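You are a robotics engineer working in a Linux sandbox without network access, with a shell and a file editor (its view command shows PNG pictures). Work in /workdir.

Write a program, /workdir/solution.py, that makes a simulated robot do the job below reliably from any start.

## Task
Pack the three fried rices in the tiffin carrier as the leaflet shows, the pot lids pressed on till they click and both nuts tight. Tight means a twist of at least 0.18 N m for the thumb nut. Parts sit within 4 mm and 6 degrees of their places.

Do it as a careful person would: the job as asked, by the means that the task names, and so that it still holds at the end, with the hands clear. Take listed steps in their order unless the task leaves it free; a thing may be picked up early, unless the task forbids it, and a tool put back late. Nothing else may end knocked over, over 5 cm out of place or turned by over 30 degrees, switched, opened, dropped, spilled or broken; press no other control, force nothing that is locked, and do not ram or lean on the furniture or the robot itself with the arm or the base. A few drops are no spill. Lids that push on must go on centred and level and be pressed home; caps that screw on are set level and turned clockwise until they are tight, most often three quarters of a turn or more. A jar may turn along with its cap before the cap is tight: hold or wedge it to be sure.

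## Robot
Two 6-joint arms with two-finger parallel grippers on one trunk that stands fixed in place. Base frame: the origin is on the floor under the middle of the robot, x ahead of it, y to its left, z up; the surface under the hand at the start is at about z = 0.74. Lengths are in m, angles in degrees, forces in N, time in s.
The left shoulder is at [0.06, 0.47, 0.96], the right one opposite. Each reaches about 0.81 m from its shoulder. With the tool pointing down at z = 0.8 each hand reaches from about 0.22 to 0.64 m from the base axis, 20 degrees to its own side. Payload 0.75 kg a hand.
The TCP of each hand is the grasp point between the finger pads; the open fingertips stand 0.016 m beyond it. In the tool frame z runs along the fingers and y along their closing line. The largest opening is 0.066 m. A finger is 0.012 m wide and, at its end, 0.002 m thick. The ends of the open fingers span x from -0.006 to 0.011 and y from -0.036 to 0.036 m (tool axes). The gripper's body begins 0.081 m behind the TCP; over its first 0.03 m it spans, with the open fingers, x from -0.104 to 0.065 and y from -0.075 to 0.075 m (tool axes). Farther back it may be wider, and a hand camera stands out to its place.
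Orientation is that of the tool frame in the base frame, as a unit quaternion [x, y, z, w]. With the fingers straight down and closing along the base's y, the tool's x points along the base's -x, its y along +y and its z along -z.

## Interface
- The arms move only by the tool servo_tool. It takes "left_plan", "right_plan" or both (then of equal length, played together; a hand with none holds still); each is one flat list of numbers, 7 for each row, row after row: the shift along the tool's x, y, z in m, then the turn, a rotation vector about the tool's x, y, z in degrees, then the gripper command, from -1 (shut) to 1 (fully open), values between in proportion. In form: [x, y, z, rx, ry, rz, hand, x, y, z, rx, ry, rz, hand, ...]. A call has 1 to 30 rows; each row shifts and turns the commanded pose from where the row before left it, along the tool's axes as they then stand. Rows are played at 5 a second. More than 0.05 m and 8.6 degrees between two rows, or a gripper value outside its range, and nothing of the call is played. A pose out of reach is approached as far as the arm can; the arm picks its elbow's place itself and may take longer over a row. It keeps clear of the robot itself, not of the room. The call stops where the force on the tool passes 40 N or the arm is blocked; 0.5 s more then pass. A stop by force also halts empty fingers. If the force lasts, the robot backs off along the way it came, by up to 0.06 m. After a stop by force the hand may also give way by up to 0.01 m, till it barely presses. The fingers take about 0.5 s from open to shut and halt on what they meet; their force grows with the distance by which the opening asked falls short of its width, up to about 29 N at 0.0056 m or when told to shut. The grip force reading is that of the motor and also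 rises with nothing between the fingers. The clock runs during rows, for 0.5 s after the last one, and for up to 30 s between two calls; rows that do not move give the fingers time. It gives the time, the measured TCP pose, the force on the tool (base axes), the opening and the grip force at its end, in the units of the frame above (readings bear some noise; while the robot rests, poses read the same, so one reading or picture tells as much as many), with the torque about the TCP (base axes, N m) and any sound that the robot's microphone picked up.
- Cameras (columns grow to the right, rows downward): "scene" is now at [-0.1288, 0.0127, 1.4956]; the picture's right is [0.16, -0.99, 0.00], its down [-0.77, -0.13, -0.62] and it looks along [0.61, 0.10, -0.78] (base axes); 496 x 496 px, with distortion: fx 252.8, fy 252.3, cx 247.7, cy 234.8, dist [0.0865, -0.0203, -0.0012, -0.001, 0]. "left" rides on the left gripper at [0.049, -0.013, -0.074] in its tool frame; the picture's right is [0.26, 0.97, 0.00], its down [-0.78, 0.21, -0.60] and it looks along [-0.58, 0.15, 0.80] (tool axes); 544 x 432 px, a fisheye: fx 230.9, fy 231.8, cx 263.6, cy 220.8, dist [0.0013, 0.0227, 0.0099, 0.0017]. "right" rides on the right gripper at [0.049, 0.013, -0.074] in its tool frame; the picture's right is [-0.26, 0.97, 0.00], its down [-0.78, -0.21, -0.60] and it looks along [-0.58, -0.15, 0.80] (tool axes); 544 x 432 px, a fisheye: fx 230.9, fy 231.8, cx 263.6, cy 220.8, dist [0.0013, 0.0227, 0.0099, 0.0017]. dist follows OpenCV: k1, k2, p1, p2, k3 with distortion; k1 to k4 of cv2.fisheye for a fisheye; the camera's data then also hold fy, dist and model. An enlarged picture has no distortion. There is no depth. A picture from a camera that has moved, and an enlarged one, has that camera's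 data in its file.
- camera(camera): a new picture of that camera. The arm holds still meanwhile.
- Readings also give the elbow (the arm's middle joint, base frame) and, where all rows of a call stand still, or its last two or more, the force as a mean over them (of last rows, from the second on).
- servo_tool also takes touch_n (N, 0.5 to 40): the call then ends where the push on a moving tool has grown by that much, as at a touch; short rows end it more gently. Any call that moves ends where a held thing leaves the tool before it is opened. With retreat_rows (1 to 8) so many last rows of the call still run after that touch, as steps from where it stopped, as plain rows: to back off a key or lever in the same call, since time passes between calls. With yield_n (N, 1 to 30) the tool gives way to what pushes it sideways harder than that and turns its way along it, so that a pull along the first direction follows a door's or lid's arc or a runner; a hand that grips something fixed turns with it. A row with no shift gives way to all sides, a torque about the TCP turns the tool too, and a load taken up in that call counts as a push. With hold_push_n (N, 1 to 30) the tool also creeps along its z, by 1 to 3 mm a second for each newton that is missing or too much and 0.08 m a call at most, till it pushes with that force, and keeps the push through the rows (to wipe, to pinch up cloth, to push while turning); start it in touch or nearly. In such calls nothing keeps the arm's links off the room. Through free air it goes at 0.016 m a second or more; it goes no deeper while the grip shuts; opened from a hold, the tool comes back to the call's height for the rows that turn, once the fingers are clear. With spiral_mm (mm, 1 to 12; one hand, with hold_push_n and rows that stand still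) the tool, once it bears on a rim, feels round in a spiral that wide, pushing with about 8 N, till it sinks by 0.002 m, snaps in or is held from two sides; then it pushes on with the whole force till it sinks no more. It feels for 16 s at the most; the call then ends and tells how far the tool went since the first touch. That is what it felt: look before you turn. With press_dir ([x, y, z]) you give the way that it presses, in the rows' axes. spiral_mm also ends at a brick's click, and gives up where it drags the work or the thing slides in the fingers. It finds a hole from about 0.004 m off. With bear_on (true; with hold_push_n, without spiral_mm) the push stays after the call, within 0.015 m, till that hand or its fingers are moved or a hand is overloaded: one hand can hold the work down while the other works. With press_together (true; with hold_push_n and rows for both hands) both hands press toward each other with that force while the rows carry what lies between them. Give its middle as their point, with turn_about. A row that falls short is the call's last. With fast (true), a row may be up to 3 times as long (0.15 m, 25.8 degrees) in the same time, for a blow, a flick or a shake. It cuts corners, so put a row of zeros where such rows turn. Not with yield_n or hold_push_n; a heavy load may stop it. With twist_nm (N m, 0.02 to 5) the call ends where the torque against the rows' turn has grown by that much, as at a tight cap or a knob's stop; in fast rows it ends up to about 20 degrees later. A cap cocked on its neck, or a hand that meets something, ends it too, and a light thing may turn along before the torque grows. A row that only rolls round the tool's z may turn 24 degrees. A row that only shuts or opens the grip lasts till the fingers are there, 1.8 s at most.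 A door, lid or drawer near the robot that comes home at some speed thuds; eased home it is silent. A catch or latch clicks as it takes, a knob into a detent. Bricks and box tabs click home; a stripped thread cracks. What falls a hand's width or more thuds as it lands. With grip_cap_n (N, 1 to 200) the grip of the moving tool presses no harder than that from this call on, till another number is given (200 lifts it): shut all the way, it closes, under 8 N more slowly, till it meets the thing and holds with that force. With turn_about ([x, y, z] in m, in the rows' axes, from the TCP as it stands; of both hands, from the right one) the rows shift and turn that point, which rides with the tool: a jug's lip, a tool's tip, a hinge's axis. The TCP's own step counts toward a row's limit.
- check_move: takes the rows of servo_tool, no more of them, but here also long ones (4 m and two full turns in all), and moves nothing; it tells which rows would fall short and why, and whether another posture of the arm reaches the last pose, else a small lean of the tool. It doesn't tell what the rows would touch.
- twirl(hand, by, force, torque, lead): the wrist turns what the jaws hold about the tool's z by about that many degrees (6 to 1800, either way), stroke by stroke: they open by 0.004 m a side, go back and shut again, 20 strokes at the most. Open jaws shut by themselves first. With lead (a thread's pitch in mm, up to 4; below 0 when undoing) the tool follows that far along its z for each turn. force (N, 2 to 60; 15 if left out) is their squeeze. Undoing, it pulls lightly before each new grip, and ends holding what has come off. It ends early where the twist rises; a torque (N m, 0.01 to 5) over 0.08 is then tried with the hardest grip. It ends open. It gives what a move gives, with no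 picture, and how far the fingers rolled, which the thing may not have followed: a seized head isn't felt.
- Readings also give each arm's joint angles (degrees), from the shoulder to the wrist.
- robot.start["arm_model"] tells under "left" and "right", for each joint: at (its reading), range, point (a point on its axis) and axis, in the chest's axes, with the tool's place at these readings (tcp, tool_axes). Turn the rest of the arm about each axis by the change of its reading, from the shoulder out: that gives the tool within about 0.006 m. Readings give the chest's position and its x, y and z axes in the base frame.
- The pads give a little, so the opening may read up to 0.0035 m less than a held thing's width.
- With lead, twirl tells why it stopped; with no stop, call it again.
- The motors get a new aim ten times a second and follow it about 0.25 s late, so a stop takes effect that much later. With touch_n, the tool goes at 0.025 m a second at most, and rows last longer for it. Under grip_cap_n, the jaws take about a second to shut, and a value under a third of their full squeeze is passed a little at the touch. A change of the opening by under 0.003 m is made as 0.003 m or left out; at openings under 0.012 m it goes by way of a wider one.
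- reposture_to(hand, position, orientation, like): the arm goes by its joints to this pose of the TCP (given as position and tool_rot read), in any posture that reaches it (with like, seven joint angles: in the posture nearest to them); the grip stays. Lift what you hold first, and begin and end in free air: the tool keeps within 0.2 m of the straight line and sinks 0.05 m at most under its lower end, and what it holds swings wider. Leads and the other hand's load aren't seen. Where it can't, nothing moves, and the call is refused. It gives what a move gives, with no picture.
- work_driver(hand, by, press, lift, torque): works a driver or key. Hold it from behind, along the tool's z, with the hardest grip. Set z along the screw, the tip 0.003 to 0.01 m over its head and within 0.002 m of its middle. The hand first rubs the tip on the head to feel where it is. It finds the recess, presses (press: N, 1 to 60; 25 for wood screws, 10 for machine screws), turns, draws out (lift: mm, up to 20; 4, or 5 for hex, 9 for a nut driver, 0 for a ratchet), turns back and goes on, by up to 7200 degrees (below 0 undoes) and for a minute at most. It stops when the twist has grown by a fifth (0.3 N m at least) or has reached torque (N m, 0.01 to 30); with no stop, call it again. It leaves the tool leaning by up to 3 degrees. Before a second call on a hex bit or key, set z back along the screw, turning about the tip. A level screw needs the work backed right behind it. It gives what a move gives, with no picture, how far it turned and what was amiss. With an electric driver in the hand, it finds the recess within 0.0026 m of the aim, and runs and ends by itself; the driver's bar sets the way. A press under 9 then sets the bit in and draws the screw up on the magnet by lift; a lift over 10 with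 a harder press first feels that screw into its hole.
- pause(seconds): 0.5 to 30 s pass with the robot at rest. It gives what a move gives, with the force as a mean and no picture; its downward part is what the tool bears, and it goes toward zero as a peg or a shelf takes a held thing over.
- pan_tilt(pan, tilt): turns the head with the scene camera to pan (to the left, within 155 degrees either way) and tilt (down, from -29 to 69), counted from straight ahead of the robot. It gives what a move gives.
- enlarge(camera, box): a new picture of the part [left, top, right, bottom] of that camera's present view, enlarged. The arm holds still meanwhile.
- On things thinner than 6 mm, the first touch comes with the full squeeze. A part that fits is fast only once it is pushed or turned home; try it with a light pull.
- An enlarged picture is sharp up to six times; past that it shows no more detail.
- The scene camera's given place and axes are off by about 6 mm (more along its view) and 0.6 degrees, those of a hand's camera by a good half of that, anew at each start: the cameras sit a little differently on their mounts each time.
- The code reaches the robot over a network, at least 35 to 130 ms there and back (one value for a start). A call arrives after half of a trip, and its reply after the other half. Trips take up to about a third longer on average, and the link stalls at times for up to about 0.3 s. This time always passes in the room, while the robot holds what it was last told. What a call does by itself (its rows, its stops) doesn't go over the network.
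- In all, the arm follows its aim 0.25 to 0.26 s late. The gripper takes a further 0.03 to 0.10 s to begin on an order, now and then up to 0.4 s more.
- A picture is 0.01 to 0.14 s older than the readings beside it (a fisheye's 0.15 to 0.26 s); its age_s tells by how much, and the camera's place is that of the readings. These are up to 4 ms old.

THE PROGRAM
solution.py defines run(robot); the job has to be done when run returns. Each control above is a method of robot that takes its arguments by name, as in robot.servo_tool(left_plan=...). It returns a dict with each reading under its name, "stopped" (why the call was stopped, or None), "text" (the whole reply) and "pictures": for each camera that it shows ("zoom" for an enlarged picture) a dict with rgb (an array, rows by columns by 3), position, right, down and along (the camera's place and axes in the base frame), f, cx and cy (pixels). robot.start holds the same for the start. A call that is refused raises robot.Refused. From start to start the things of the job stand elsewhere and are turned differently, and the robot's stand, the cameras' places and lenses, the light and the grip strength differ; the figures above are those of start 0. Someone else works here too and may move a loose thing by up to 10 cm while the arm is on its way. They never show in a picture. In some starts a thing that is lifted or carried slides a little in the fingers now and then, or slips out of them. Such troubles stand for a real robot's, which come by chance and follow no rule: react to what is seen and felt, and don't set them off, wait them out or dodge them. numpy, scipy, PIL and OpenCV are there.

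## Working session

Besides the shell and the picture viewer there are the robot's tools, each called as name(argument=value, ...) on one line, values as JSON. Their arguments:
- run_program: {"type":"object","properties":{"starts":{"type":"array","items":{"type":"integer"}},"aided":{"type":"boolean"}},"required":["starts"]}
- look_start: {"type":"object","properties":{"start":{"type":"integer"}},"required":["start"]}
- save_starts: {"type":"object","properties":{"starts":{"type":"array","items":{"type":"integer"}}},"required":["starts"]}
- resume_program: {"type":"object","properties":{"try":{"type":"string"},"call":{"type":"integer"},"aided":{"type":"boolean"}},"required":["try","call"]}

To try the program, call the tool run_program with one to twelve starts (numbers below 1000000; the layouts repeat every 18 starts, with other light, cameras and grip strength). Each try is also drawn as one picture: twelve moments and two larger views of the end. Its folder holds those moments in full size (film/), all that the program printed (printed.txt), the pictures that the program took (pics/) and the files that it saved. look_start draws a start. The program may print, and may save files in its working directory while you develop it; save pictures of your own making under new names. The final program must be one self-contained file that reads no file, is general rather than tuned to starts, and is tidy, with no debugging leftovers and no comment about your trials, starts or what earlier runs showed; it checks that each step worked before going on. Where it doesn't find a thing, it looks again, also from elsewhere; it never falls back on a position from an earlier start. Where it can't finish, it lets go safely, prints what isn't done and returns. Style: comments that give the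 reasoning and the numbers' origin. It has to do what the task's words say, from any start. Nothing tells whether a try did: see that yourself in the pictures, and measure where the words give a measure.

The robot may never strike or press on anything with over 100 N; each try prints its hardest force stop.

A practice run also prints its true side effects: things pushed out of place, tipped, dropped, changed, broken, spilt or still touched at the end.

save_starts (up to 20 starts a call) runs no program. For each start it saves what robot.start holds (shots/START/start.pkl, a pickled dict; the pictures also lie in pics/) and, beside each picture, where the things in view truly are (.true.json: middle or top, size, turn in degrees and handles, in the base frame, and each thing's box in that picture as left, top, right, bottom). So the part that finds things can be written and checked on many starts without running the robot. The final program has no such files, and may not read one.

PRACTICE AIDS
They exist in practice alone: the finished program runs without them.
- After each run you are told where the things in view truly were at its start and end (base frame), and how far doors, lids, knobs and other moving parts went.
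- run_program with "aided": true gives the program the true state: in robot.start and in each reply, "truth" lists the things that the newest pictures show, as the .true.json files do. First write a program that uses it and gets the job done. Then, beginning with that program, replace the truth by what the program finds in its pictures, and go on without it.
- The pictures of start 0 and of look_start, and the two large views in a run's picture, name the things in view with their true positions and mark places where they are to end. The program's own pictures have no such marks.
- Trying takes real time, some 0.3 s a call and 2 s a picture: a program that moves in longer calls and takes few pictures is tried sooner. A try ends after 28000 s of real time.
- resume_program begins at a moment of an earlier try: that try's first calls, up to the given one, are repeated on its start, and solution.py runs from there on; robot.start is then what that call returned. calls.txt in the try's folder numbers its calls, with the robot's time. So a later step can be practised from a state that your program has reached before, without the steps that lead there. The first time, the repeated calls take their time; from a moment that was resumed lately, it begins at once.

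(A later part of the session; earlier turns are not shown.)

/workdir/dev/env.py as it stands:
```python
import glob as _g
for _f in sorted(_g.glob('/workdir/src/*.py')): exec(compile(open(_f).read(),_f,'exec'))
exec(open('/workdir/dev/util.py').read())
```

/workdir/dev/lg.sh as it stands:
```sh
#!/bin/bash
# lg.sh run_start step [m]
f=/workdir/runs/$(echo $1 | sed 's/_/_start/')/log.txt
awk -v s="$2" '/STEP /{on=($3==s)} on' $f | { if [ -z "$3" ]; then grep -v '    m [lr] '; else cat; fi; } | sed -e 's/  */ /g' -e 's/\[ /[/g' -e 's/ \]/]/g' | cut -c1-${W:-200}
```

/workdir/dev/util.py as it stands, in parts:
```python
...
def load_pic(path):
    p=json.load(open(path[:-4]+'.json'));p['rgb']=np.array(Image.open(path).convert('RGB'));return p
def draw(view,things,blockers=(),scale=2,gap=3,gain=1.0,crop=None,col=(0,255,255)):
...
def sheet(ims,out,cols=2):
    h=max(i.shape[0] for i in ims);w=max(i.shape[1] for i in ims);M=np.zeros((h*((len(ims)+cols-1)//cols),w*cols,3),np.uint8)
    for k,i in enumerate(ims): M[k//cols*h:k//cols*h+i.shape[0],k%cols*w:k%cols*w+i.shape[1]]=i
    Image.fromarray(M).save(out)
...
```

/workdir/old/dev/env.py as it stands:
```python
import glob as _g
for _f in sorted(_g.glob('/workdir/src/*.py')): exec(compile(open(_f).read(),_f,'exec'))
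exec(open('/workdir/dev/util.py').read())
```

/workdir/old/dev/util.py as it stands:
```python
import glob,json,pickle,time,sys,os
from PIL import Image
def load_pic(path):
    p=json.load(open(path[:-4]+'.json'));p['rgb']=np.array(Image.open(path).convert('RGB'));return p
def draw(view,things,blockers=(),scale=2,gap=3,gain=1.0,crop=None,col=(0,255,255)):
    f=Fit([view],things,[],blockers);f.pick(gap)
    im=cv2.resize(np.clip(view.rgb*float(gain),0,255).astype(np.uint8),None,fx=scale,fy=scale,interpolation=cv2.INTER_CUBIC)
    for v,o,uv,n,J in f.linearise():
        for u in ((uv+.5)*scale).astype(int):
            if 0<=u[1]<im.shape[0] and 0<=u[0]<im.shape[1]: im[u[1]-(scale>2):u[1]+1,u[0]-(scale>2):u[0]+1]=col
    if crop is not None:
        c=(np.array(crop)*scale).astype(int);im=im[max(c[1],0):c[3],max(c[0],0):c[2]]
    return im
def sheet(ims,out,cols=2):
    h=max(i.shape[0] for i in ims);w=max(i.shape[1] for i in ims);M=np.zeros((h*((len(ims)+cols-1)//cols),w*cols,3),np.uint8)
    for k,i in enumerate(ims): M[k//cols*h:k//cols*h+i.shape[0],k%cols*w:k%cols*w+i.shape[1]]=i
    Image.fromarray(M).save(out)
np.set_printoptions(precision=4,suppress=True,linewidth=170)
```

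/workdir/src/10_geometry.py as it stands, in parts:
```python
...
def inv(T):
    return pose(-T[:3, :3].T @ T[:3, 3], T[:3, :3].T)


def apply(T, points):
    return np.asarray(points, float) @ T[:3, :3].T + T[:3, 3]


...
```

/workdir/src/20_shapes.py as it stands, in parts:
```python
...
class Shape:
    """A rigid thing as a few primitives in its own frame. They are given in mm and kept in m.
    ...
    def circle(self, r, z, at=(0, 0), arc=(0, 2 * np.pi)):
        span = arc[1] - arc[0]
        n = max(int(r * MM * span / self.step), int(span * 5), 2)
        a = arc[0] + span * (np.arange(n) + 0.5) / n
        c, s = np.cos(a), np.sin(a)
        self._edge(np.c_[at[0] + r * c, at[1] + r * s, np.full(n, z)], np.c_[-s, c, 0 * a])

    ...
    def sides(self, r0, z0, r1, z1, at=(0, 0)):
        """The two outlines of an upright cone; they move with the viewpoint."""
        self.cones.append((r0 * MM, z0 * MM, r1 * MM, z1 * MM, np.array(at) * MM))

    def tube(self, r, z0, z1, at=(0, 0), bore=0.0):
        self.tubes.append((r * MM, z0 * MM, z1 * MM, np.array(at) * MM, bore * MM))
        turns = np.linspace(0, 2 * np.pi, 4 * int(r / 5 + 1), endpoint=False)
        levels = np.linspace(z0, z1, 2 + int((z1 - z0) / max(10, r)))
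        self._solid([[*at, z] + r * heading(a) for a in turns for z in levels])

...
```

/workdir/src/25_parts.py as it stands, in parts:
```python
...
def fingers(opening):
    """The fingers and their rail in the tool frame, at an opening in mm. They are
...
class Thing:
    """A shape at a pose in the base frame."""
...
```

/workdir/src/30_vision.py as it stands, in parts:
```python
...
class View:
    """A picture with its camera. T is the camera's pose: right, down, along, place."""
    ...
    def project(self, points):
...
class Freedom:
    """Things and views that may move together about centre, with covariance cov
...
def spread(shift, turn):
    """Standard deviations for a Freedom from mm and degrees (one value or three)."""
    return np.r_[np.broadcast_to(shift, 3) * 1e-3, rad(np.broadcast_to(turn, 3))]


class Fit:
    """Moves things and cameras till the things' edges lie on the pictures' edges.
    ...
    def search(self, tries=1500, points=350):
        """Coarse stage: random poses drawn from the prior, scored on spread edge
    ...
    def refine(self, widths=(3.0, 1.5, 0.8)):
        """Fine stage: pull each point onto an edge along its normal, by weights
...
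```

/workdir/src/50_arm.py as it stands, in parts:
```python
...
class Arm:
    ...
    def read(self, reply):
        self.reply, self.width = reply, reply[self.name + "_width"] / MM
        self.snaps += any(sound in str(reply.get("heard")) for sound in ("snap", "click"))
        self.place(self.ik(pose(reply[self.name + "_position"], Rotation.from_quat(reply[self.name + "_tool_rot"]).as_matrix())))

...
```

```bash
cd /workdir; dev/lg.sh 010_24 1 | cut -c1-190 | tail -14; echo; dev/lg.sh 010_25 1 | tail -8; echo; dev/lg.sh 010_19 1 m | tail -12; echo;  dev/lg.sh 010_31 1 | tail -14 | sed 's/.*| held//'
```

```text
[132] INSERT left [0. 0. 4.]
[132] L19 l sc0.64 d[-0.3 -1. -0.4][0. 0. -0.] | frame 0.57/213 [0.3 0.8 0.1] y0.0 t0.1 | held 0.63/370 [0.1 -0. -1.3] [0.2 0.5 0.1] @[0.7 2.4 152.6] t2.1
[139] L20 l sc0.65 d[0.9 0.2 0.4][-0. 0. 0.2] | frame 0.61/232 [-0. -0.2 0.1] y0.4 t0.1 | held 0.63/371 [0.2 -0. -1.4] [0.2 0.5 0.1] @[1. 0.1 144.8] t0.1
[144] L21 l sc0.67 d[-1.5 -0.4 -0.][0. -0.4 -0.1] | frame 0.66/210 [-0.1 0. 0.5] y-0.2 t0.1 | held 0.63/367 [0.4 0.3 -0.6] [1. -0.1 0.1] @[-1.7 -0.1 128.3] t1.4
[147] L22 l sc0.66 d[-0.3 -0.2 -0.5][-0.1 -0. 0.1] | frame 0.65/209 [-0.2 -0.2 0.4] y-0.1 t0.2 | held 0.62/365 [0.2 0.4 -1.1] [1. 0.3 0.1] @[-2.3 0.4 131.] t1.3
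[149] L23 l sc0.67 d[0.5 0.1 0.1][0. 0.1 -0.1] | frame 0.65/231 [0.2 -0.3 -1.4] y0.6 t0.1 | held 0.64/369 [0.1 0.4 -1.1] [0.9 0.5 0.1] @[-0.3 0.2 142.2] t1.0
[156] L24 l sc0.67 d[-0. -0.2 -0.6][-0.1 0.1 0.1] | frame 0.63/228 [-0.2 0.1 -0.] y-0.5 t0.1 | held 0.64/364 [0.5 -0.2 -0.7] [-0.2 -0.3 0.1] @[2.4 -2.6 125.8] t1.6
[156] LOWER left [0. 0. 4.]
[160] STOPPED stopped in row 12 (left hand): the force on the tool passed its limit at 50 N (the readings are from after the stop); the commanded pose is now the measured one
[163] STOPPED stopped in row 14 (left hand): the force on the tool passed its limit at 40 N (the readings are from after the stop); the commanded pose is now the measured one
[163] LET_GO left
[166] CHECK_SEATED left red tier [0. 0. 4.]
[166] L25 l sc0.39 d[1.4 3.2 1.5][-0.3 0.2 -0.1] | red tier 0.20/325 [-3. 0.3 -0.3] y0.8 t0.2
[166] TROUBLE Trouble('the red tier is not seen where it was') [' self.confirm(thing, self.look(arm, thing, loose=(1.5, 2), **seeing))']

[108] STEP 1 pack_tier ['red', 4]
[108] FETCH red tier [0. 0. 4.] 0.158
[108] GRAB left red tier [58.5 3.5 47.]
[108] q [-9. 35. 92. -0. 54. 111.] lean 0.0
[116] L16 l sc0.41 d[-1.2 0.3 0.4][-0.1 0.1 0.] | red tier 0.11/423 [-5.6 7.9 -0.3] y-2.7 t0.1
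[116] TROUBLE Trouble('the red tier is not seen where it was') [' self.confirm(thing, self.look(arm, thing, close=close, loose=(4, 4)))']

[78] m r n34 e[-1.8 -2.8 -2.4][2.1 -0. 0.1] F[2.8 -0.7 2.] w16.0 
[84] m l n21 e[-0.8 -0.6 -4.9][0.4 0.7 -0.3] F[-2.6 0.7 0.6] w22.1 
[84] L10 l sc0.73 d[-0.7 1.1 -1.1][-0.4 -0.3 -0.] | red tier 0.71/422 [0.2 1.1 0.3] y0.1 t0.1
[85] m l n1 e[0.3 -0.2 0.2][-0.1 -0.1 0.1] F[1.3 -0.1 0.7] w22.1 
[85] L11 l sc0.73 d[0.1 0.1 0.2][-0.1 -0.1 -0.1] | red tier 0.70/424 [-0.1 0.2 0.] y-0.1 t0.1
[87] m l n3 e[-0.3 0.5 -0.8][0. 0.1 0.2] F[-0.4 -0.1 -0.3] w22.1 
[90] m l n4 e[-5.8 1.7 -13.7][0.4 1.7 0.2] F[-1.6 1.3 -4.7] w3.4 
[90] L12 l sc0.68 d[0.1 -0.1 0.1][0.1 -0. -0.] | held 0.66/398 [0.6 -2.6 -0.9] [0.3 -0.8 3.] @[96. 407.1 14.2] t1.4
[94] STOPPED stopped in row 9 (left hand): the held thing left the tool; the commanded pose is now the measured one
[94] TROUBLE Trouble('the left arm: stopped in row 9 (left hand): the held thing left the tool; the commanded pose is now the measured one') [' File "solution.py", line 1752, in follow']
[97] m l n4 e[-0.3 -1. -1.2][-0.1 0.2 -0.2] F[0.7 0.4 0.6] w12.0 touch 
[100] m r n4 e[-0.2 0.6 -2.2][0.2 0.4 -0.1] F[0.8 1.1 -1.5] w28.0 touch 

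[200] INSERT left [0. 0. 4.]
 0.66/418 [0.3 -2.3 -3.2] [1.5 0.1 -0.5] @[-0.2 3.4 148.3] t0.9
 0.68/422 [0.6 -2.2 -3.8] [1.5 -0.4 0.6] @[-1. 4.4 155.2] t0.6
 0.66/424 [0.7 -2.1 -3.9] [1.6 -0.6 -1.1] @[0.1 -0.1 151.9] t0.3
 0.66/417 [0.1 -3. -2.8] [1. 0.4 1.6] @[0.5 1.7 146.5] t1.2
 0.65/421 [0.6 -2.6 -3.8] [1. -0.4 -0.5] @[-0. 1.6 153.7] t0.5
 0.69/419 [-0.1 -3.6 -2.5] [0.2 0.6 0.1] @[1.6 0.7 146.4] t1.5
 0.65/418 [0.8 -3.2 -3.7] [0.1 -0.7 0.8] @[0.4 0.1 153.7] t0.4
 0.69/416 [-1.1 -4. -0.5] [-0.2 2.2 2.2] @[2.4 -0.4 146.2] t3.1
 0.66/420 [0.8 -3.6 -3.8] [-0.4 -0.7 0.6] @[-0.3 -0.2 150.8] t0.3
 0.66/419 [0. -4.4 -2.3] [-1. 0.5 1.8] @[2.9 0.2 146.9] t1.6
 0.65/418 [0.9 -4.2 -3.7] [-1.3 -0.9 1.5] @[0.2 1.5 150.5] t0.9
 0.68/418 [-0.3 -5.2 -1.6] [-1.8 1. 3.2] @[3.1 0.2 147.6] t2.1
[244] TROUBLE Trouble('the red tier does not go in') [' File "solution.py", line 1768, in g']
```

```bash
cd /workdir; dev/lg.sh 010_31 1 | head -14 | cut -c1-170; dev/lg.sh 010_31 0 | tail -8 | cut -c1-170
```

```text
[173] STEP 1 pack_tier ['red', 4]
[173] FETCH red tier [0. 0. 4.] 0.158
[173] GRAB left red tier [58.5 0.7 48.1]
[173] q [1. 37. 88. -12. 58. 108.] lean 10.0
[182] L28 l sc0.67 d[1.6 -0.4 -0.6][0.2 -0. -0.1] | red tier 0.70/424 [1.3 -0.2 -0.1] y0.1 t0.2
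[182] L29 l sc0.68 d[0.1 -0. 0.1][0. 0. -0.] | red tier 0.72/425 [0.1 0.1 -0.] y0.0 t0.2
[191] L30 l sc0.67 d[-0.5 -0.2 0.4][-0.1 0. -0.2] | held 0.69/410 [0.5 -1.7 -1.2] [-0.4 -0.4 2.1] @[181.5 449.8 22.1] t1.2
[200] INSERT left [0. 0. 4.]
[200] L31 l sc0.68 d[0.9 -0.5 1.7][0.1 0.3 0.4] | frame 0.66/182 [0.6 0.4 0.1] y0.5 t0.2 | held 0.66/418 [0.3 -2.3 -3.2] [1.5 0.1 -0.5] @[-0.2 3.4 148.3] t0.9
[202] L32 l sc0.69 d[-0.4 -0.1 0.2][-0. -0.1 -0.] | frame 0.62/180 [-0. -0.4 0.5] y-0.3 t0.1 | held 0.68/422 [0.6 -2.2 -3.8] [1.5 -0.4 0.6] @[-1. 4.4 155.2] t0.6
[205] L33 l sc0.68 d[-0.2 0. -0.9][-0. -0.1 0.1] | frame 0.63/188 [-0.2 0.1 0.7] y-0.1 t0.2 | held 0.66/424 [0.7 -2.1 -3.9] [1.6 -0.6 -1.1] @[0.1 -0.1 151.9] t0.3
[211] L34 l sc0.69 d[-0. 0. 0.1][0.1 -0. 0.] | frame 0.66/178 [-0. -0.1 0.2] y0.1 t0.1 | held 0.66/417 [0.1 -3. -2.8] [1. 0.4 1.6] @[0.5 1.7 146.5] t1.2
[213] L35 l sc0.68 d[0.1 0.1 0.2][-0.1 0.1 0.1] | frame 0.64/186 [0.1 0.2 -0.2] y0.2 t0.1 | held 0.65/421 [0.6 -2.6 -3.8] [1. -0.4 -0.5] @[-0. 1.6 153.7] t0.5
[217] L36 l sc0.71 d[-0.2 0. -0.1][0. -0.1 0.] | frame 0.70/190 [-0.2 -0.1 0.3] y-0.3 t0.1 | held 0.69/419 [-0.1 -3.6 -2.5] [0.2 0.6 0.1] @[1.6 0.7 146.4] t1.5
[150] L20 l sc0.73 d[0.1 1.1 -1.1][-0.1 0.2 -0.1] | frame 0.71/466 [-0.4 0.4 0.] y0.1 t0.1
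[153] L21 l sc0.75 d[0.3 0.2 -0.][0. -0. -0.2] | frame 0.73/464 [0.1 0.2 -0.1] y0.1 t0.2
[160] L22 l sc0.74 d[-0.5 -0.5 0.2][-0. 0.2 0.1] | frame 0.72/462 [0.8 -1. 0.5] y-1.4 t0.3
[163] L23 l sc0.75 d[0. -0.1 0.1][-0. -0.1 -0.1] | frame 0.72/464 [-0.1 -0.1 0.2] y0.1 t0.4
[166] L24 l sc0.75 d[0.1 -0.1 0.2][0. 0.1 0.1] | frame 0.70/464 [0.2 -0.2 -0.1] y-0.3 t0.4
[168] L25 l sc0.75 d[0.1 -0.5 -0.1][0. -0. -0.] | frame 0.70/464 [-0.3 -0.3 0.2] y0.4 t0.4
[170] L26 l sc0.74 d[-0.1 0.1 0.][0.1 -0. -0.1] | frame 0.70/464 [-0.6 0.4 0.] y0.5 t0.4
[173] L27 l sc0.75 d[-0.5 0.3 -0.3][0.1 0.1 0.1] | frame 0.74/455 [-0.2 0.5 -0.2] y0.0 t0.3
```

View /workdir/runs/010_start31/L036.jpg

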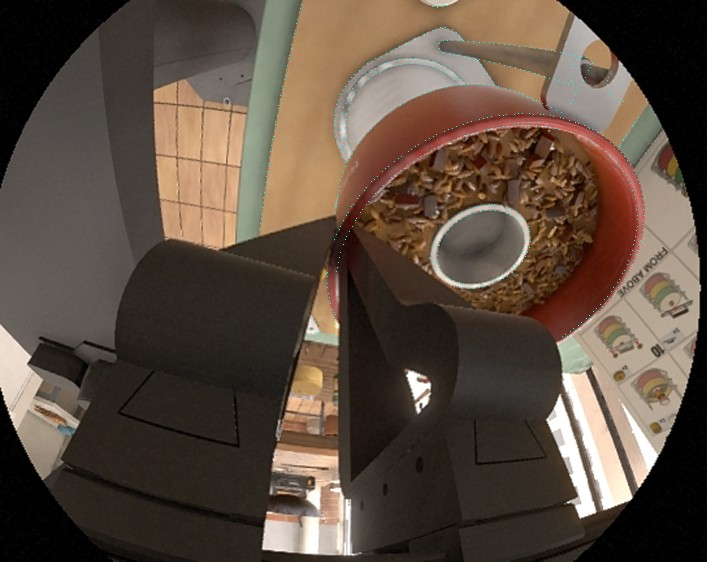

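```bash
cd /workdir; dev/lg.sh 010_31 0 m | sed -n '/^.* DRAG/,$p' | cut -c1-150 | tail -22
```

```text
[139] DRAG [400. -10. 749.]
[139] GRAB left frame [-38.4 -45.4 19.1]
[139] q [-51. 46. 80. 21. 29. 143.] lean 28.0
[150] m l n34 e[-3. 3.5 -8.7][1. 0.6 -0.] F[-1.2 1.3 -0.6] w15.4 
[150] L20 l sc0.73 d[0.1 1.1 -1.1][-0.1 0.2 -0.1] | frame 0.71/466 [-0.4 0.4 0.] y0.1 t0.1
[151] m l n1 e[-1.1 2.1 -2.9][0.4 0.1 -0.] F[-2. 3. -0.6] w15.4 
[153] m l n1 e[-1.1 1.8 -2.][0.3 0. 0.1] F[-2.1 2.7 -0.2] w15.4 
[153] L21 l sc0.75 d[0.3 0.2 -0.][0. -0. -0.2] | frame 0.73/464 [0.1 0.2 -0.1] y0.1 t0.2
[154] m l n1 e[0.2 0. -0.5][0.1 0. -0.2] F[0.3 -0.7 -0.4] w15.4 
[156] m l n2 e[0.5 0.4 0.3][0.1 -0.1 0.1] F[-2.5 3.4 -0.6] w15.4 
[160] m l n8 e[-3.4 -4.3 0.2][-0.2 -0.3 -0.2] F[0.5 -5.2 0.5] w4.0 touch 
[160] L22 l sc0.74 d[-0.5 -0.5 0.2][-0. 0.2 0.1] | frame 0.72/462 [0.8 -1. 0.5] y-1.4 t0.3
[163] m l n8 e[-3.2 -3.4 -0.1][-0. -0.5 -0.5] F[1. -5.6 1.1] w4.0 touch 
[163] L23 l sc0.75 d[0. -0.1 0.1][-0. -0.1 -0.1] | frame 0.72/464 [-0.1 -0.1 0.2] y0.1 t0.4
[166] m l n6 e[-4.2 -3.7 -0.5][0. -0.5 -0.5] F[-2.7 0.4 -0.3] w4.0 touch 
[166] L24 l sc0.75 d[0.1 -0.1 0.2][0. 0.1 0.1] | frame 0.70/464 [0.2 -0.2 -0.1] y-0.3 t0.4
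[168] m l n1 e[5.8 4.7 0.1][0.5 -0.4 0.4] F[-0.2 5. -0.6] w4.0 touch 
[168] L25 l sc0.75 d[0.1 -0.5 -0.1][0. -0. -0.] | frame 0.70/464 [-0.3 -0.3 0.2] y0.4 t0.4
[170] m l n2 e[-1.6 -2.6 -0.2][0.3 -0.6 -0.5] F[-2.6 -1.2 -1.4] w4.0 touch 
[170] L26 l sc0.74 d[-0.1 0.1 0.][0.1 -0. -0.1] | frame 0.70/464 [-0.6 0.4 0.] y0.5 t0.4
[173] m l n3 e[2.9 2.7 -3.3][-0.1 0.1 0.8] F[3. -7.5 -0.6] w15.8 
[173] L27 l sc0.75 d[-0.5 0.3 -0.3][0.1 0.1 0.1] | frame 0.74/455 [-0.2 0.5 -0.2] y0.0 t0.3
```

```bash
cd /workdir; for r in 24 25 18 34; do echo == $r; dev/lg.sh 010_$r 14 | grep -v -e FETCH -e WATCH -e ' q ' | sed -e 's/ d\[[^|]*|/ |/' | cut -c1-170 | head -16; done
```

```text
== 24
[277] STEP 14 stow ['stick', 30]
[277] GRAB right stick [-6.3 0. 179.7]
[286] L45 r sc0.78 | stick 0.84/71 [-0.7 -0.2 -0.] y0.0 t0.6
[288] L46 r sc0.78 | stick 0.86/72 [-0.6 0.2 0.1] y-0.0 t0.9
[296] L47 r sc0.79 | held 0.86/87 [4.1 0.4 0.7] [0.2 -1.5 -0.1] @[304.9 -133.3 54.5] t0.4
[310] INSERT right [82. 30. 4.]
[310] L48 r sc0.33 | frame 0.06/655 [0.4 1.4 0.3] y0.2 t0.2 | held 0.62/176 [7.3 -0.8 1.4] [-0.3 -3.2 0.1] @[82.9 29.2 89.8] t2.6
[313] L49 r sc0.33 | frame 0.08/656 [0.7 -1. -0.1] y0.3 t0.2 | held 0.63/211 [-1.1 0.6 -1.4] [0.5 1.6 -0.9] @[81.7 22.9 70.] t5.4
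[316] L50 r sc0.34 | frame 0.07/639 [-0.8 -0.6 -0.1] y0.4 t0.3 | held 0.62/207 [-2. 0.7 -1.9] [0.4 1.3 -0.3] @[81.4 23. 78.4] t5.2
[320] L51 r sc0.34 | frame 0.07/608 [-0. 0.3 -0.] y-0.0 t0.2 | held 0.61/201 [-3.9 0.7 -0.2] [0.3 1.6 -0.1] @[83.4 28.2 79.4] t0.3
[328] L52 r sc0.33 | frame 0.07/620 [1. 0.5 0.3] y0.6 t0.4 | held 0.66/198 [-3.2 0.9 -0.2] [0.4 1.3 -0.1] @[81.7 30.6 64.] t0.9
[328] LOWER right [82. 30. 4.]
[333] LET_GO right
[338] CHECK_SEATED right stick [82. 30. 4.]
[338] L53 r sc0.34 | stick 0.20/92 [0.2 1.6 -1.1] y0.1 t2.5
[338] TROUBLE Trouble('the stick is not seen where it was') [' self.confirm(thing, self.look(arm, thing, loose=(1.5, 2), **seeing))']
== 25
[423] STEP 14 stow ['stick', 30]
[423] GRAB right stick [-6.3 0. 179.7]
[433] L51 r sc0.78 | stick 0.86/75 [-1. -0.2 0.] y0.0 t0.4
[436] L52 r sc0.78 | stick 0.84/80 [-0.8 -0.1 0.] y0.0 t0.6
[444] L53 r sc0.78 | held 0.82/97 [5.9 0.5 0.6] [0.2 -2.4 -0.] @[223.5 -225.7 57.5] t2.0
[457] INSERT right [82. 30. 4.]
[457] L54 r sc0.66 | frame 0.66/988 [0.2 0.6 0.5] y-0.0 t0.1 | held 0.61/144 [3.7 0.2 -0.] [0.1 -1.4 -0.] @[85.5 25.6 92.7] t0.8
[462] L55 r sc0.65 | frame 0.63/1013 [-0.1 0.7 0.1] y0.0 t0.1 | held 0.53/201 [-4.4 0.7 -0.3] [0.2 1.5 -0.1] @[79.6 19.5 76.3] t3.5
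[465] L56 r sc0.63 | frame 0.61/975 [0.2 0.1 -0.2] y-0.0 t0.2 | held 0.48/214 [-3.9 0.9 -0.8] [0.4 1.8 -0.1] @[82.7 29.9 75.2] t0.2
[474] L57 r sc0.65 | frame 0.64/938 [0.2 -0.3 -0.1] y-0.0 t0.2 | held 0.50/235 [-2.9 2.1 -1.2] [0.9 2.1 -0.7] @[82.7 35.9 70.1] t0.5
[477] L58 r sc0.66 | frame 0.64/979 [-0. -0.6 -0.1] y0.0 t0.2 | held 0.57/230 [-2.6 1.6 -2.4] [1. 3.3 -1.9] SLID @[81.7 32.7 70.8] t1.6
[480] L59 r sc0.65 | frame 0.65/982 [-0. 0.1 0.1] y-0.0 t0.2 | held 0.53/216 [-1.2 0.2 -0.1] [0. 0.5 0.1] @[80.6 31.9 77.2] t2.6
[490] L60 r sc0.67 | frame 0.63/962 [0.1 0.6 0.1] y-0.0 t0.2 | held 0.58/199 [-3. 1.3 -0.1] [0.3 1.1 0.3] @[82.8 30.9 68.4] t0.2
[492] L61 r sc0.66 | frame 0.64/989 [-0.1 -0.3 -0.] y0.0 t0.2 | held 0.54/224 [-0.9 1.1 0.] [0.3 0.3 0.2] @[80.7 27.2 70.4] t0.3
[495] L62 r sc0.65 | frame 0.65/993 [-0.1 -0.1 0.] y0.0 t0.2 | held 0.52/200 [-4.4 1. -0.4] [0.2 1.6 0.4] @[80.2 24.2 79.4] t1.3
[500] L63 r sc0.65 | frame 0.63/967 [0. 0.5 0.] y-0.0 t0.1 | held 0.52/213 [-5.7 0.7 0.5] [0. 1.6 0.6] @[81.3 28. 76.7] t0.2
== 18
[654] STEP 14 stow ['stick', 30]
[654] GRAB right stick [-8.8 0. 179.]
[663] L104 r sc0.72 | stick 0.84/81 [-0.1 -0.4 -0.2] y-0.0 t0.5
[665] L105 r sc0.73 | stick 0.84/85 [-0.1 0.1 -0.1] y0.0 t0.6
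[674] L106 r sc0.75 | held 0.86/93 [7.3 -0.2 -0.1] [-0. -2.9 0.] @[235.2 -186.2 38.8] t2.0
[687] INSERT right [82. 30. 4.]
[687] L107 r sc0.52 | frame 0.46/366 [-0.4 -0.1 -1.] y2.3 t0.1 | held 0.49/160 [6.9 -0.3 -4.6] [0.1 -2.5 0.] @[85.6 27.1 81.4] t2.8
[693] L108 r sc0.55 | frame 0.70/356 [-0.5 2. -0.] y-1.0 t0.5 | held 0.49/166 [3.2 -0.8 -1.] [-0.2 -1. -0.] @[79.9 27.6 82.3] t1.6
[702] L109 r sc0.55 | frame 0.69/359 [0.3 0.4 -0.] y-0.2 t0.5 | held 0.55/170 [1. -0.1 -0.4] [0. -0.8 -0.] @[81.6 27.9 65.2] t0.5
[702] LOWER right [82. 30. 29.]
[707] LET_GO right
[710] CHECK_SEATED right stick [82. 30. 4.]
[710] L110 r sc0.59 | stick 0.67/82 [1.7 2.5 -1.9] y-0.0 t2.2
[710] TROUBLE Trouble('the stick does not sit in its place') [' File "solution.py", line 1768, in g']
== 34
[449] STEP 14 stow ['stick', 30]
[449] GRAB right stick [-6.3 0. 179.7]
[457] L65 r sc0.76 | stick 0.84/76 [-0.7 -0.1 0.3] y-0.0 t0.4
[457] L66 r sc0.76 | stick 0.83/76 [-0.7 0. 0.2] y0.0 t0.6
[466] L67 r sc0.77 | held 0.85/98 [4.8 -1. 1.4] [-0.4 -2. 0.] @[215.7 -231.2 54.3] t1.2
[480] INSERT right [82. 30. 4.]
[480] L68 r sc0.44 | frame 0.18/550 [2.3 -3.3 1.9] y0.8 t0.2 | held 0.62/134 [7.4 -1. 1.7] [-0.4 -3. -0.2] @[81.5 29.1 89.] t1.8
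[490] L69 r sc0.44 | frame 0.19/504 [-0.2 -1.4 0.3] y-0.3 t0.3 | held 0.61/162 [-5. 1.6 0.1] [0.7 2.2 -0.1] @[75.4 17.5 56.4] t6.1
[490] LOWER right [82. 30. 4.]
[495] LET_GO right
[498] CHECK_SEATED right stick [82. 30. 4.]
[498] L70 r sc0.48 | stick 0.21/86 [-0.8 0.2 -0.4] y-0.0 t1.9
[498] TROUBLE Trouble('the stick is not seen where it was') [' self.confirm(thing, self.look(arm, thing, loose=(1.5, 2), **seeing))']
```

```bash
cd /workdir; python - <<'E'
from PIL import Image
import numpy as np
a=[np.array(Image.open(f'runs/{p}.jpg')) for p in ('010_start25/L054','010_start25/L055','010_start34/L068')]
print([x.shape for x in a])
w=max(x.shape[1] for x in a)
im=Image.fromarray(np.vstack([np.pad(x,((0,0),(0,w-x.shape[1]),(0,0))) for x in a]));im=im.resize((im.width*3//4,im.height*3//4),Image.LANCZOS);im.save('tmp/a.png')
E
```

```text
[(707, 2121, 3), (707, 2121, 3), (707, 2121, 3)]
```

View /workdir/tmp/a.png

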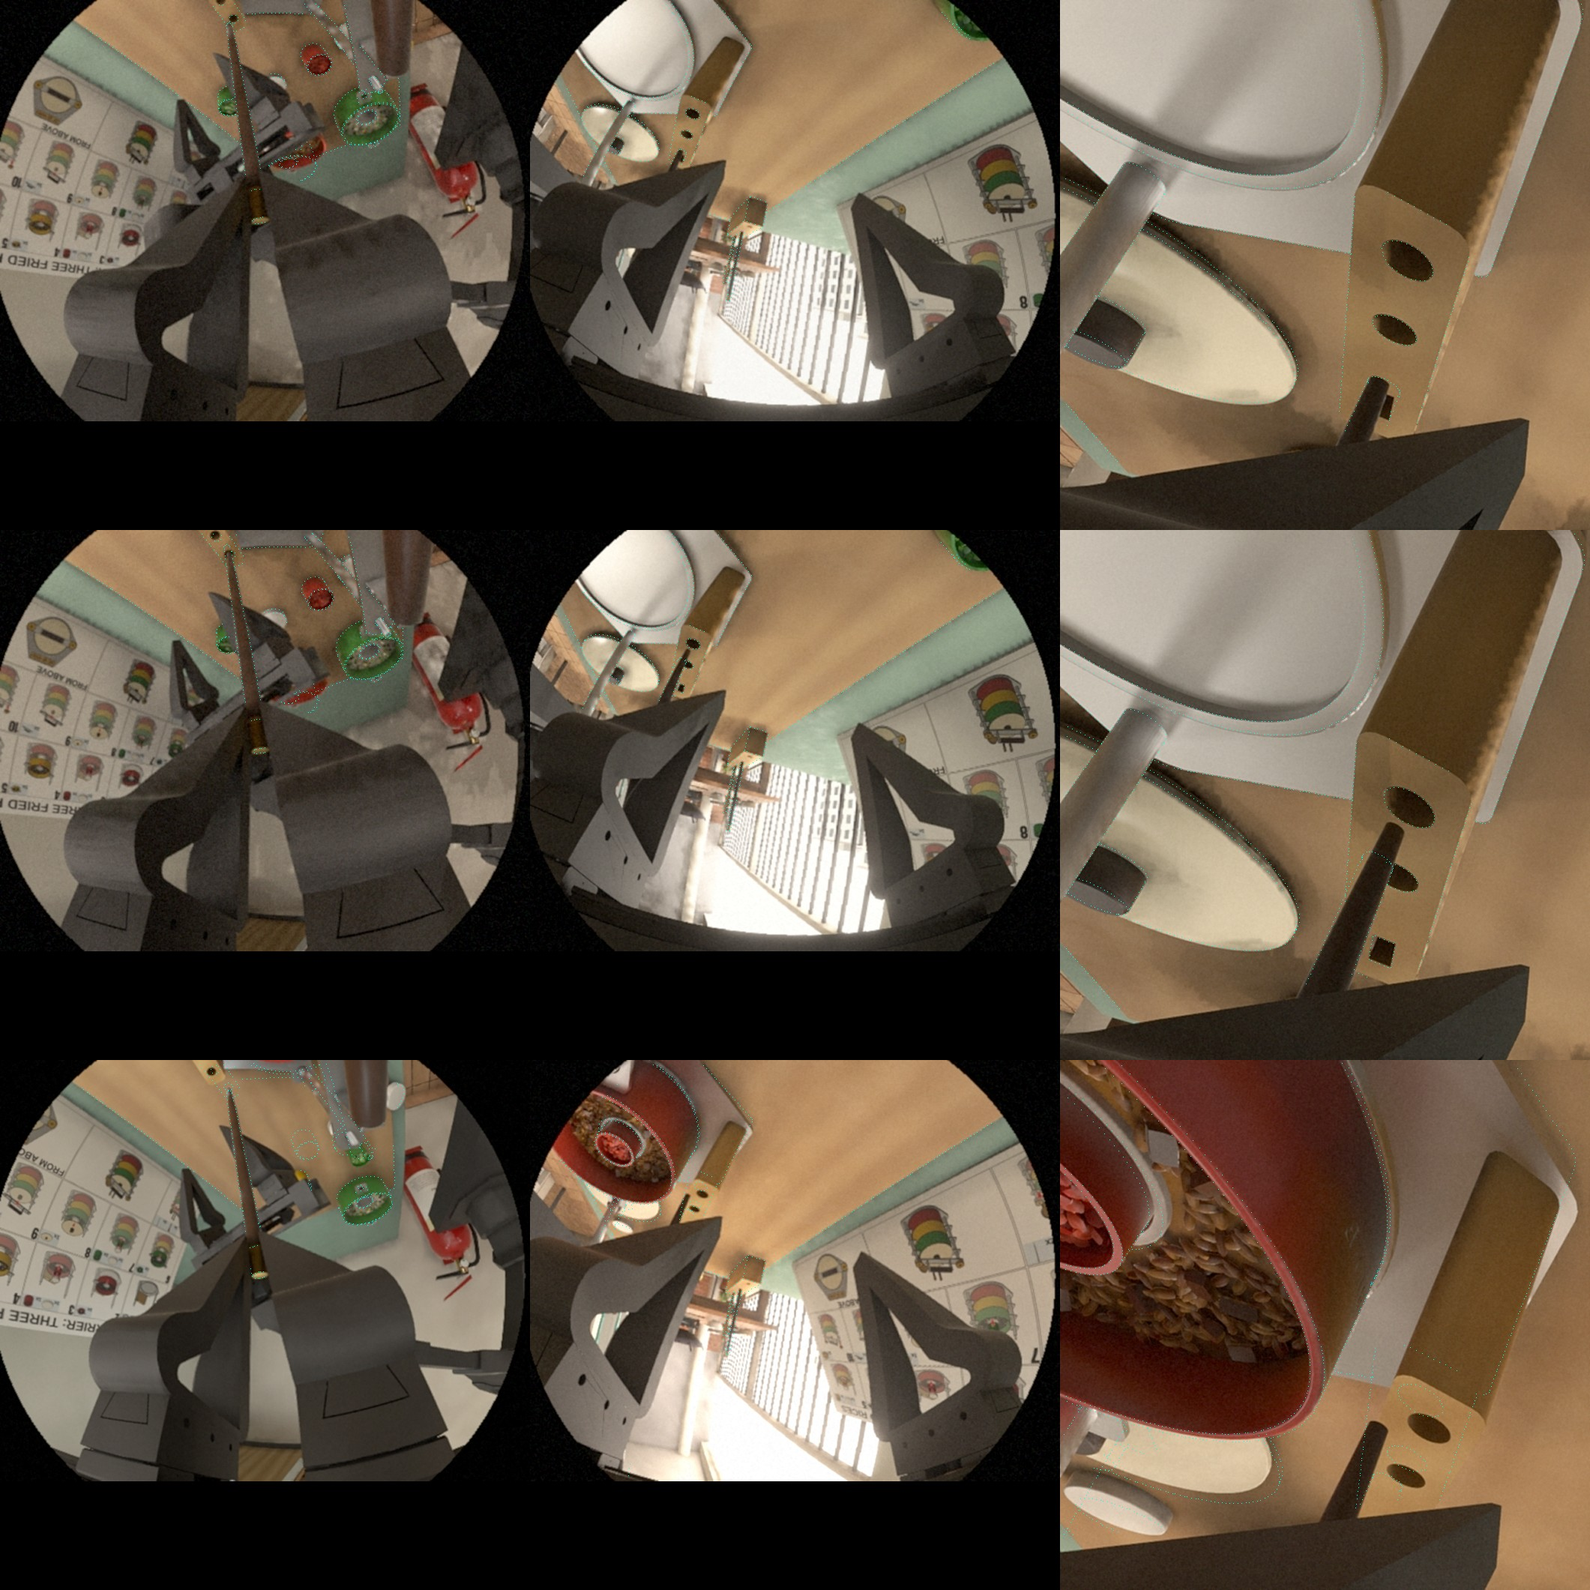

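```bash
cd /workdir; cat > dev/replay.py <<'E'
exec(open('/workdir/dev/env.py').read())
def looks(run): return {l[-1]:l for l in pickle.load(open(f'/workdir/runs/{run}/log.pkl','rb')) if l[0]=='look'}
def things_of(l):
    th=[Thing(k,T,colour=c) for k,c,T,*_ in l[8]];held=[t for t,x in zip(th,l[8]) if x[3]]
    return th,(held[0] if held else None)
def pics_of(run):
    """picture files grouped by look"""
    fs=sorted(glob.glob(f'/workdir/runs/{run}/pics/*.png'));return fs
E
cat > tmp/q.py <<'E'
exec(open('/workdir/dev/replay.py').read())
run='010_start25';L=looks(run);fs=pics_of(run)
# helper looks: right,left,zoom triples
tr=[fs[i:i+3] for i in range(len(fs)-2) if fs[i].endswith('right.png') and fs[i+1].endswith('left.png') and fs[i+2].endswith('zoom.png')]
print(len(tr),tr[0])
ims=[]
for n,trio in list(zip(range(54,70),tr))[1:9:2]:
    l=L[n];th,st=things_of(l);fr=[t for t in th if t.kind=='frame'][0]
    vr=View(load_pic(trio[0]),l[3]@l[6]);vl=View(load_pic(trio[1]));vz=View(load_pic(trio[2]))
    rest=[t for t in th if t is not st]
    f=Freedom([vl,vz],vl.T[:3,3],spread(15,3));Fit([vl],rest,[f]).search(3000).refine();ft=Fit([vl,vz],[fr],[Freedom([vl,vz],fr.p,spread(2,1))]).search().refine()
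    T0=st.T;out=[]
    for r0,zm,rm in product((1.2,1.5,1.8),(40,70,100,179),(3.0,3.4)):
        s=Shape();s.sides(r0,0,rm,zm);s.sides(rm,zm,3.5,180);s.circle(r0,0);s.tube(r0,0,180);st.shape=s;st.T=T0
        hand=Thing('hand',vl.T@inv(L[2][6]),fingers(66))
        fit=Fit([vr,vz],[st],[Freedom([st],apply(T0,[0,0,.16]),spread(1.5,2.5))],[hand]).search(1500).refine();out.append((round(fit.score,3),r0,zm,rm,st.T))
    out.sort(key=lambda o:-o[0]);print(n,round(ft.score,2),[o[:4] for o in out[:5]])
E
python tmp/q.py
```

```text
26 ['/workdir/runs/010_start25/pics/292_right.png', '/workdir/runs/010_start25/pics/293_left.png', '/workdir/runs/010_start25/pics/294_zoom.png']
55 0.61 [(np.float64(0.617), 1.5, 40, 3.0), (np.float64(0.602), 1.5, 40, 3.4), (np.float64(0.592), 1.8, 40, 3.0), (np.float64(0.588), 1.5, 70, 3.0), (np.float64(0.587), 1.8, 70, 3.0)]
57 0.59 [(np.float64(0.619), 1.5, 40, 3.0), (np.float64(0.605), 1.5, 70, 3.0), (np.float64(0.598), 1.5, 100, 3.4), (np.float64(0.595), 1.5, 40, 3.4), (np.float64(0.585), 1.5, 70, 3.4)]
59 0.61 [(np.float64(0.665), 1.5, 40, 3.0), (np.float64(0.621), 1.5, 40, 3.4), (np.float64(0.618), 1.2, 40, 3.4), (np.float64(0.612), 1.5, 70, 3.0), (np.float64(0.607), 1.5, 100, 3.4)]
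61 0.6 [(np.float64(0.584), 1.8, 70, 3.0), (np.float64(0.583), 1.2, 40, 3.0), (np.float64(0.577), 1.5, 40, 3.0), (np.float64(0.573), 1.2, 40, 3.4), (np.float64(0.57), 1.8, 40, 3.4)]
```

```bash
cd /workdir; python - <<'E'
s=open('tmp/q.py').read()
s=s.replace("product((1.2,1.5,1.8),(40,70,100,179),(3.0,3.4))","product((1.5,),(25,30,35,40,50),(2.6,2.8,3.0,3.2))").replace("round(fit.score,3)","round(float(fit.score),3)")
s+='''    r0,zm,rm=out[0][1:4];s=Shape();s.sides(r0,0,rm,zm);s.sides(rm,zm,3.5,180);s.circle(r0,0);s.tube(r0,0,180);st.shape=s;st.T=out[0][4]
    c=vz.project(apply(st.T,[[0,0,.015]]))[0];ims.append(draw(vz,[st],[hand],scale=2,gap=5,gain=1.6,crop=(c[0]-90,c[1]-110,c[0]+90,c[1]+130)))
sheet(ims,'tmp/a.png',4)
'''
open('tmp/q.py','w').write(s)
E
python tmp/q.py
```

```text
26 ['/workdir/runs/010_start25/pics/292_right.png', '/workdir/runs/010_start25/pics/293_left.png', '/workdir/runs/010_start25/pics/294_zoom.png']
55 0.61 [(0.653, 1.5, 25, 2.6), (0.653, 1.5, 30, 2.8), (0.636, 1.5, 35, 3.0), (0.634, 1.5, 40, 3.2), (0.619, 1.5, 30, 3.0)]
57 0.59 [(0.645, 1.5, 40, 3.2), (0.643, 1.5, 35, 3.0), (0.633, 1.5, 30, 2.8), (0.625, 1.5, 25, 2.6), (0.619, 1.5, 40, 3.0)]
59 0.61 [(0.672, 1.5, 35, 2.8), (0.665, 1.5, 40, 3.0), (0.662, 1.5, 25, 2.6), (0.658, 1.5, 30, 2.8), (0.658, 1.5, 35, 3.0)]
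61 0.6 [(0.616, 1.5, 30, 2.8), (0.604, 1.5, 35, 3.0), (0.592, 1.5, 25, 2.6), (0.584, 1.5, 40, 3.2), (0.582, 1.5, 30, 3.0)]
```

View /workdir/tmp/a.png

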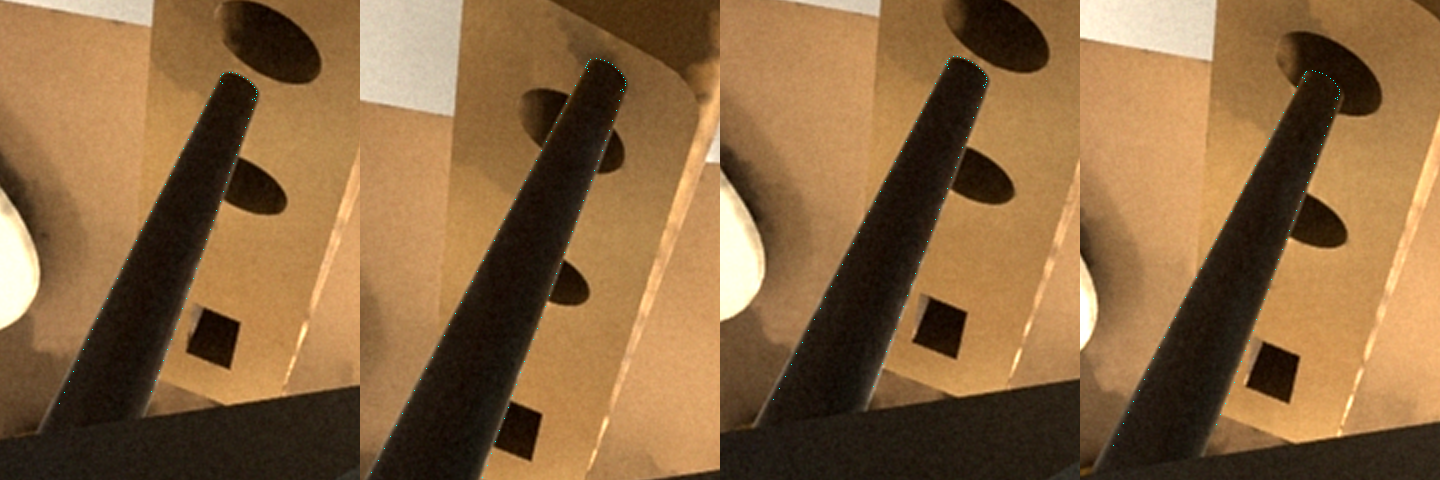

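```bash
cd /workdir; dev/lg.sh 010_19 12 | sed -n '/START_NUT/,$p' | grep -v '\] L[0-9]* l.*| nut' | sed -e 's/ d\[[^|]*|/ |/' | cut -c1-150 | awk 'NR<22 || NR>44'; dev/lg.sh 010_19 13 m | tail -9 | sed -e 's/ d\[[^|]*|/ |/' | cut -c1-170
```

```text
[222] START_NUT left [0. 76. 174.8]
[222] L30 l sc0.65 | frame 0.56/490 [-0.2 0.7 1.1] y0.2 t0.3 | held 0.53/260 [0. 0.4 0.4] [2.7 -0.6 -0.] @[1.4 75.4 209.] t2.2
[228] L31 l sc0.69 | frame 0.74/444 [-0.3 -1. -0.2] y-0.1 t0.1 | held 0.53/257 [-0.1 0.2 0.3] [1.8 0.2 0.] @[0.8 75.9 193.9] t1.6
[236] L32 l sc0.69 | frame 0.72/830 [-0.1 0.9 0.2] y-0.0 t0.2 | held 0.55/261 [-0.2 1.2 1.2] [5.2 0.9 -0.] @[-0.9 77. 182.5] t2.8
[239] SCREW_DOWN left nut [0. 76. 174.8]
[239] L33 l sc0.65 | frame 0.70/785 [0.2 -0.2 -0.6] y0.1 t0.3
[239] NUTH 7.9765817126044025
[249] stroke None 0.03 25.8 88.4 [-1.1 -0.2 19.1] [(0.936, 72.0, 0)]
[254] stroke None 0.04 25.8 88.7 [-0.5 0.1 18.8] [(0.936, -17.0, 0)]
[257] stroke None -0.02 25.8 88.5 [-0.1 0.1 18.6] [(0.936, -107.0, 0)]
[262] stroke None 0.03 25.8 88.3 [-0.1 0.2 18.4] [(0.936, 164.0, 0)]
[266] stroke None 0.05 25.8 88.4 [0.2 -0.3 19.7] [(0.936, 74.0, 0)]
[269] L35 l sc0.60 | frame 0.58/514 [0.8 2.9 -1.3] y-0.5 t0.2
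[269] NUTH 8.074047983249399
[274] stroke None 0.03 25.8 89.6 [-0.6 0. 20.3] [(0.935, -16.0, 0)]
[279] stroke None 0.06 26.0 89.6 [-0.2 -0.4 21.4] [(0.935, -105.0, 0)]
[284] stroke None 0.0 26.0 89.4 [0.7 -0.5 21.7] [(0.935, 165.0, 0)]
[288] stroke None 0.07 26.0 89.8 [0.9 -0.5 21.8] [(0.935, 75.0, 0)]
[292] stroke None 0.03 26.0 89.4 [1.1 -0.1 22.8] [(0.935, -14.0, 0)]
[294] L37 l sc0.40 | frame 0.56/523 [-1.7 3.5 -2.9] y0.1 t0.2
[294] NUTH 9.28938365195886
[371] tighten None 0.04 25.2 10.1 10.7
[372] tighten None 0.04 25.2 12.3 12.7
[374] tighten None 0.02 25.2 14.5 14.7
[375] tighten None 0.03 25.2 16.6 16.7
[376] tighten None 0.05 25.2 18.4 18.7
[378] tighten None 0.03 25.2 20.1 20.7
[379] tighten None 0.01 25.2 22.2 22.7
[380] tighten None 0.05 25.2 24.3 24.7
[382] tighten None 0.08 25.2 26.5 26.7
[383] tighten None 0.06 25.2 28.2 28.7
[384] tighten None 0.07 25.2 30.4 30.7
[386] tighten None 0.08 25.2 32.6 32.7
[387] tighten None 0.06 25.2 34.4 34.7
[389] tighten None 0.05 25.2 36.2 36.7
[390] tighten None 0.03 25.2 38.1 38.7
[391] tighten None 0.05 25.2 40.3 40.7
[393] tighten None 0.08 25.2 42.4 42.7
[394] tighten None 0.07 25.2 44.4 44.7
[395] tighten None 0.05 25.2 46.4 46.7
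[397] tighten None 0.05 25.2 48.3 48.7
[398] tighten None 0.05 25.2 50.3 50.7
[399] L45 l sc0.56 | frame 0.40/318 [-1.7 -2. -1.3] y-0.4 t0.2
[399] NUTH 10.863966424174976 [(0.931, 31.0, 0)]
[437] m r n4 e[1.2 1.1 14.][1.5 -1.3 0.] F[-0.9 -1.1 10.2] w25.2 touch 
[441] m r n14 e[5.2 0.1 15.6][1.6 -1.8 -0.4] F[0.4 -3.3 8.5] w25.2 touch 
[441] L52 r sc0.58 | frame 0.68/507 [0.1 2.1 3.5] y-0.4 t0.7 | held 0.58/255 [-2.6 -0.4 1.7] [-4.2 16.5 -0.2] SLID @[4.1 -75.6 188.6] t10.3
[443] m r n2 e[-5. 0.3 -9.][-1.1 1.1 0.3] F[-1.2 -2.5 0.5] w25.2 
[443] L53 r sc0.54 | frame 0.63/522 [1.3 0.6 -0.6] y0.2 t0.5 | held 0.58/251 [0.1 -0. -0.1] [0.1 -0.1 -0.] @[-1.1 -75.8 193.] t11.2
[448] STOPPED stopped in row 14 (right hand): the held thing left the tool; the commanded pose is now the measured one
[448] TROUBLE Trouble('the right arm: stopped in row 14 (right hand): the held thing left the tool; the commanded pose is now the measured one') [' File "solution.py", li
[451] m l n4 e[1. 0.3 -6.2][-0.5 1.3 0.1] F[1.2 0.7 -3.1] w46.2 touch 
[454] m r n4 e[0.3 -0.5 -4.6][-0.4 0.2 -0.3] F[0.1 1. -0.5] w12.0 touch 
```

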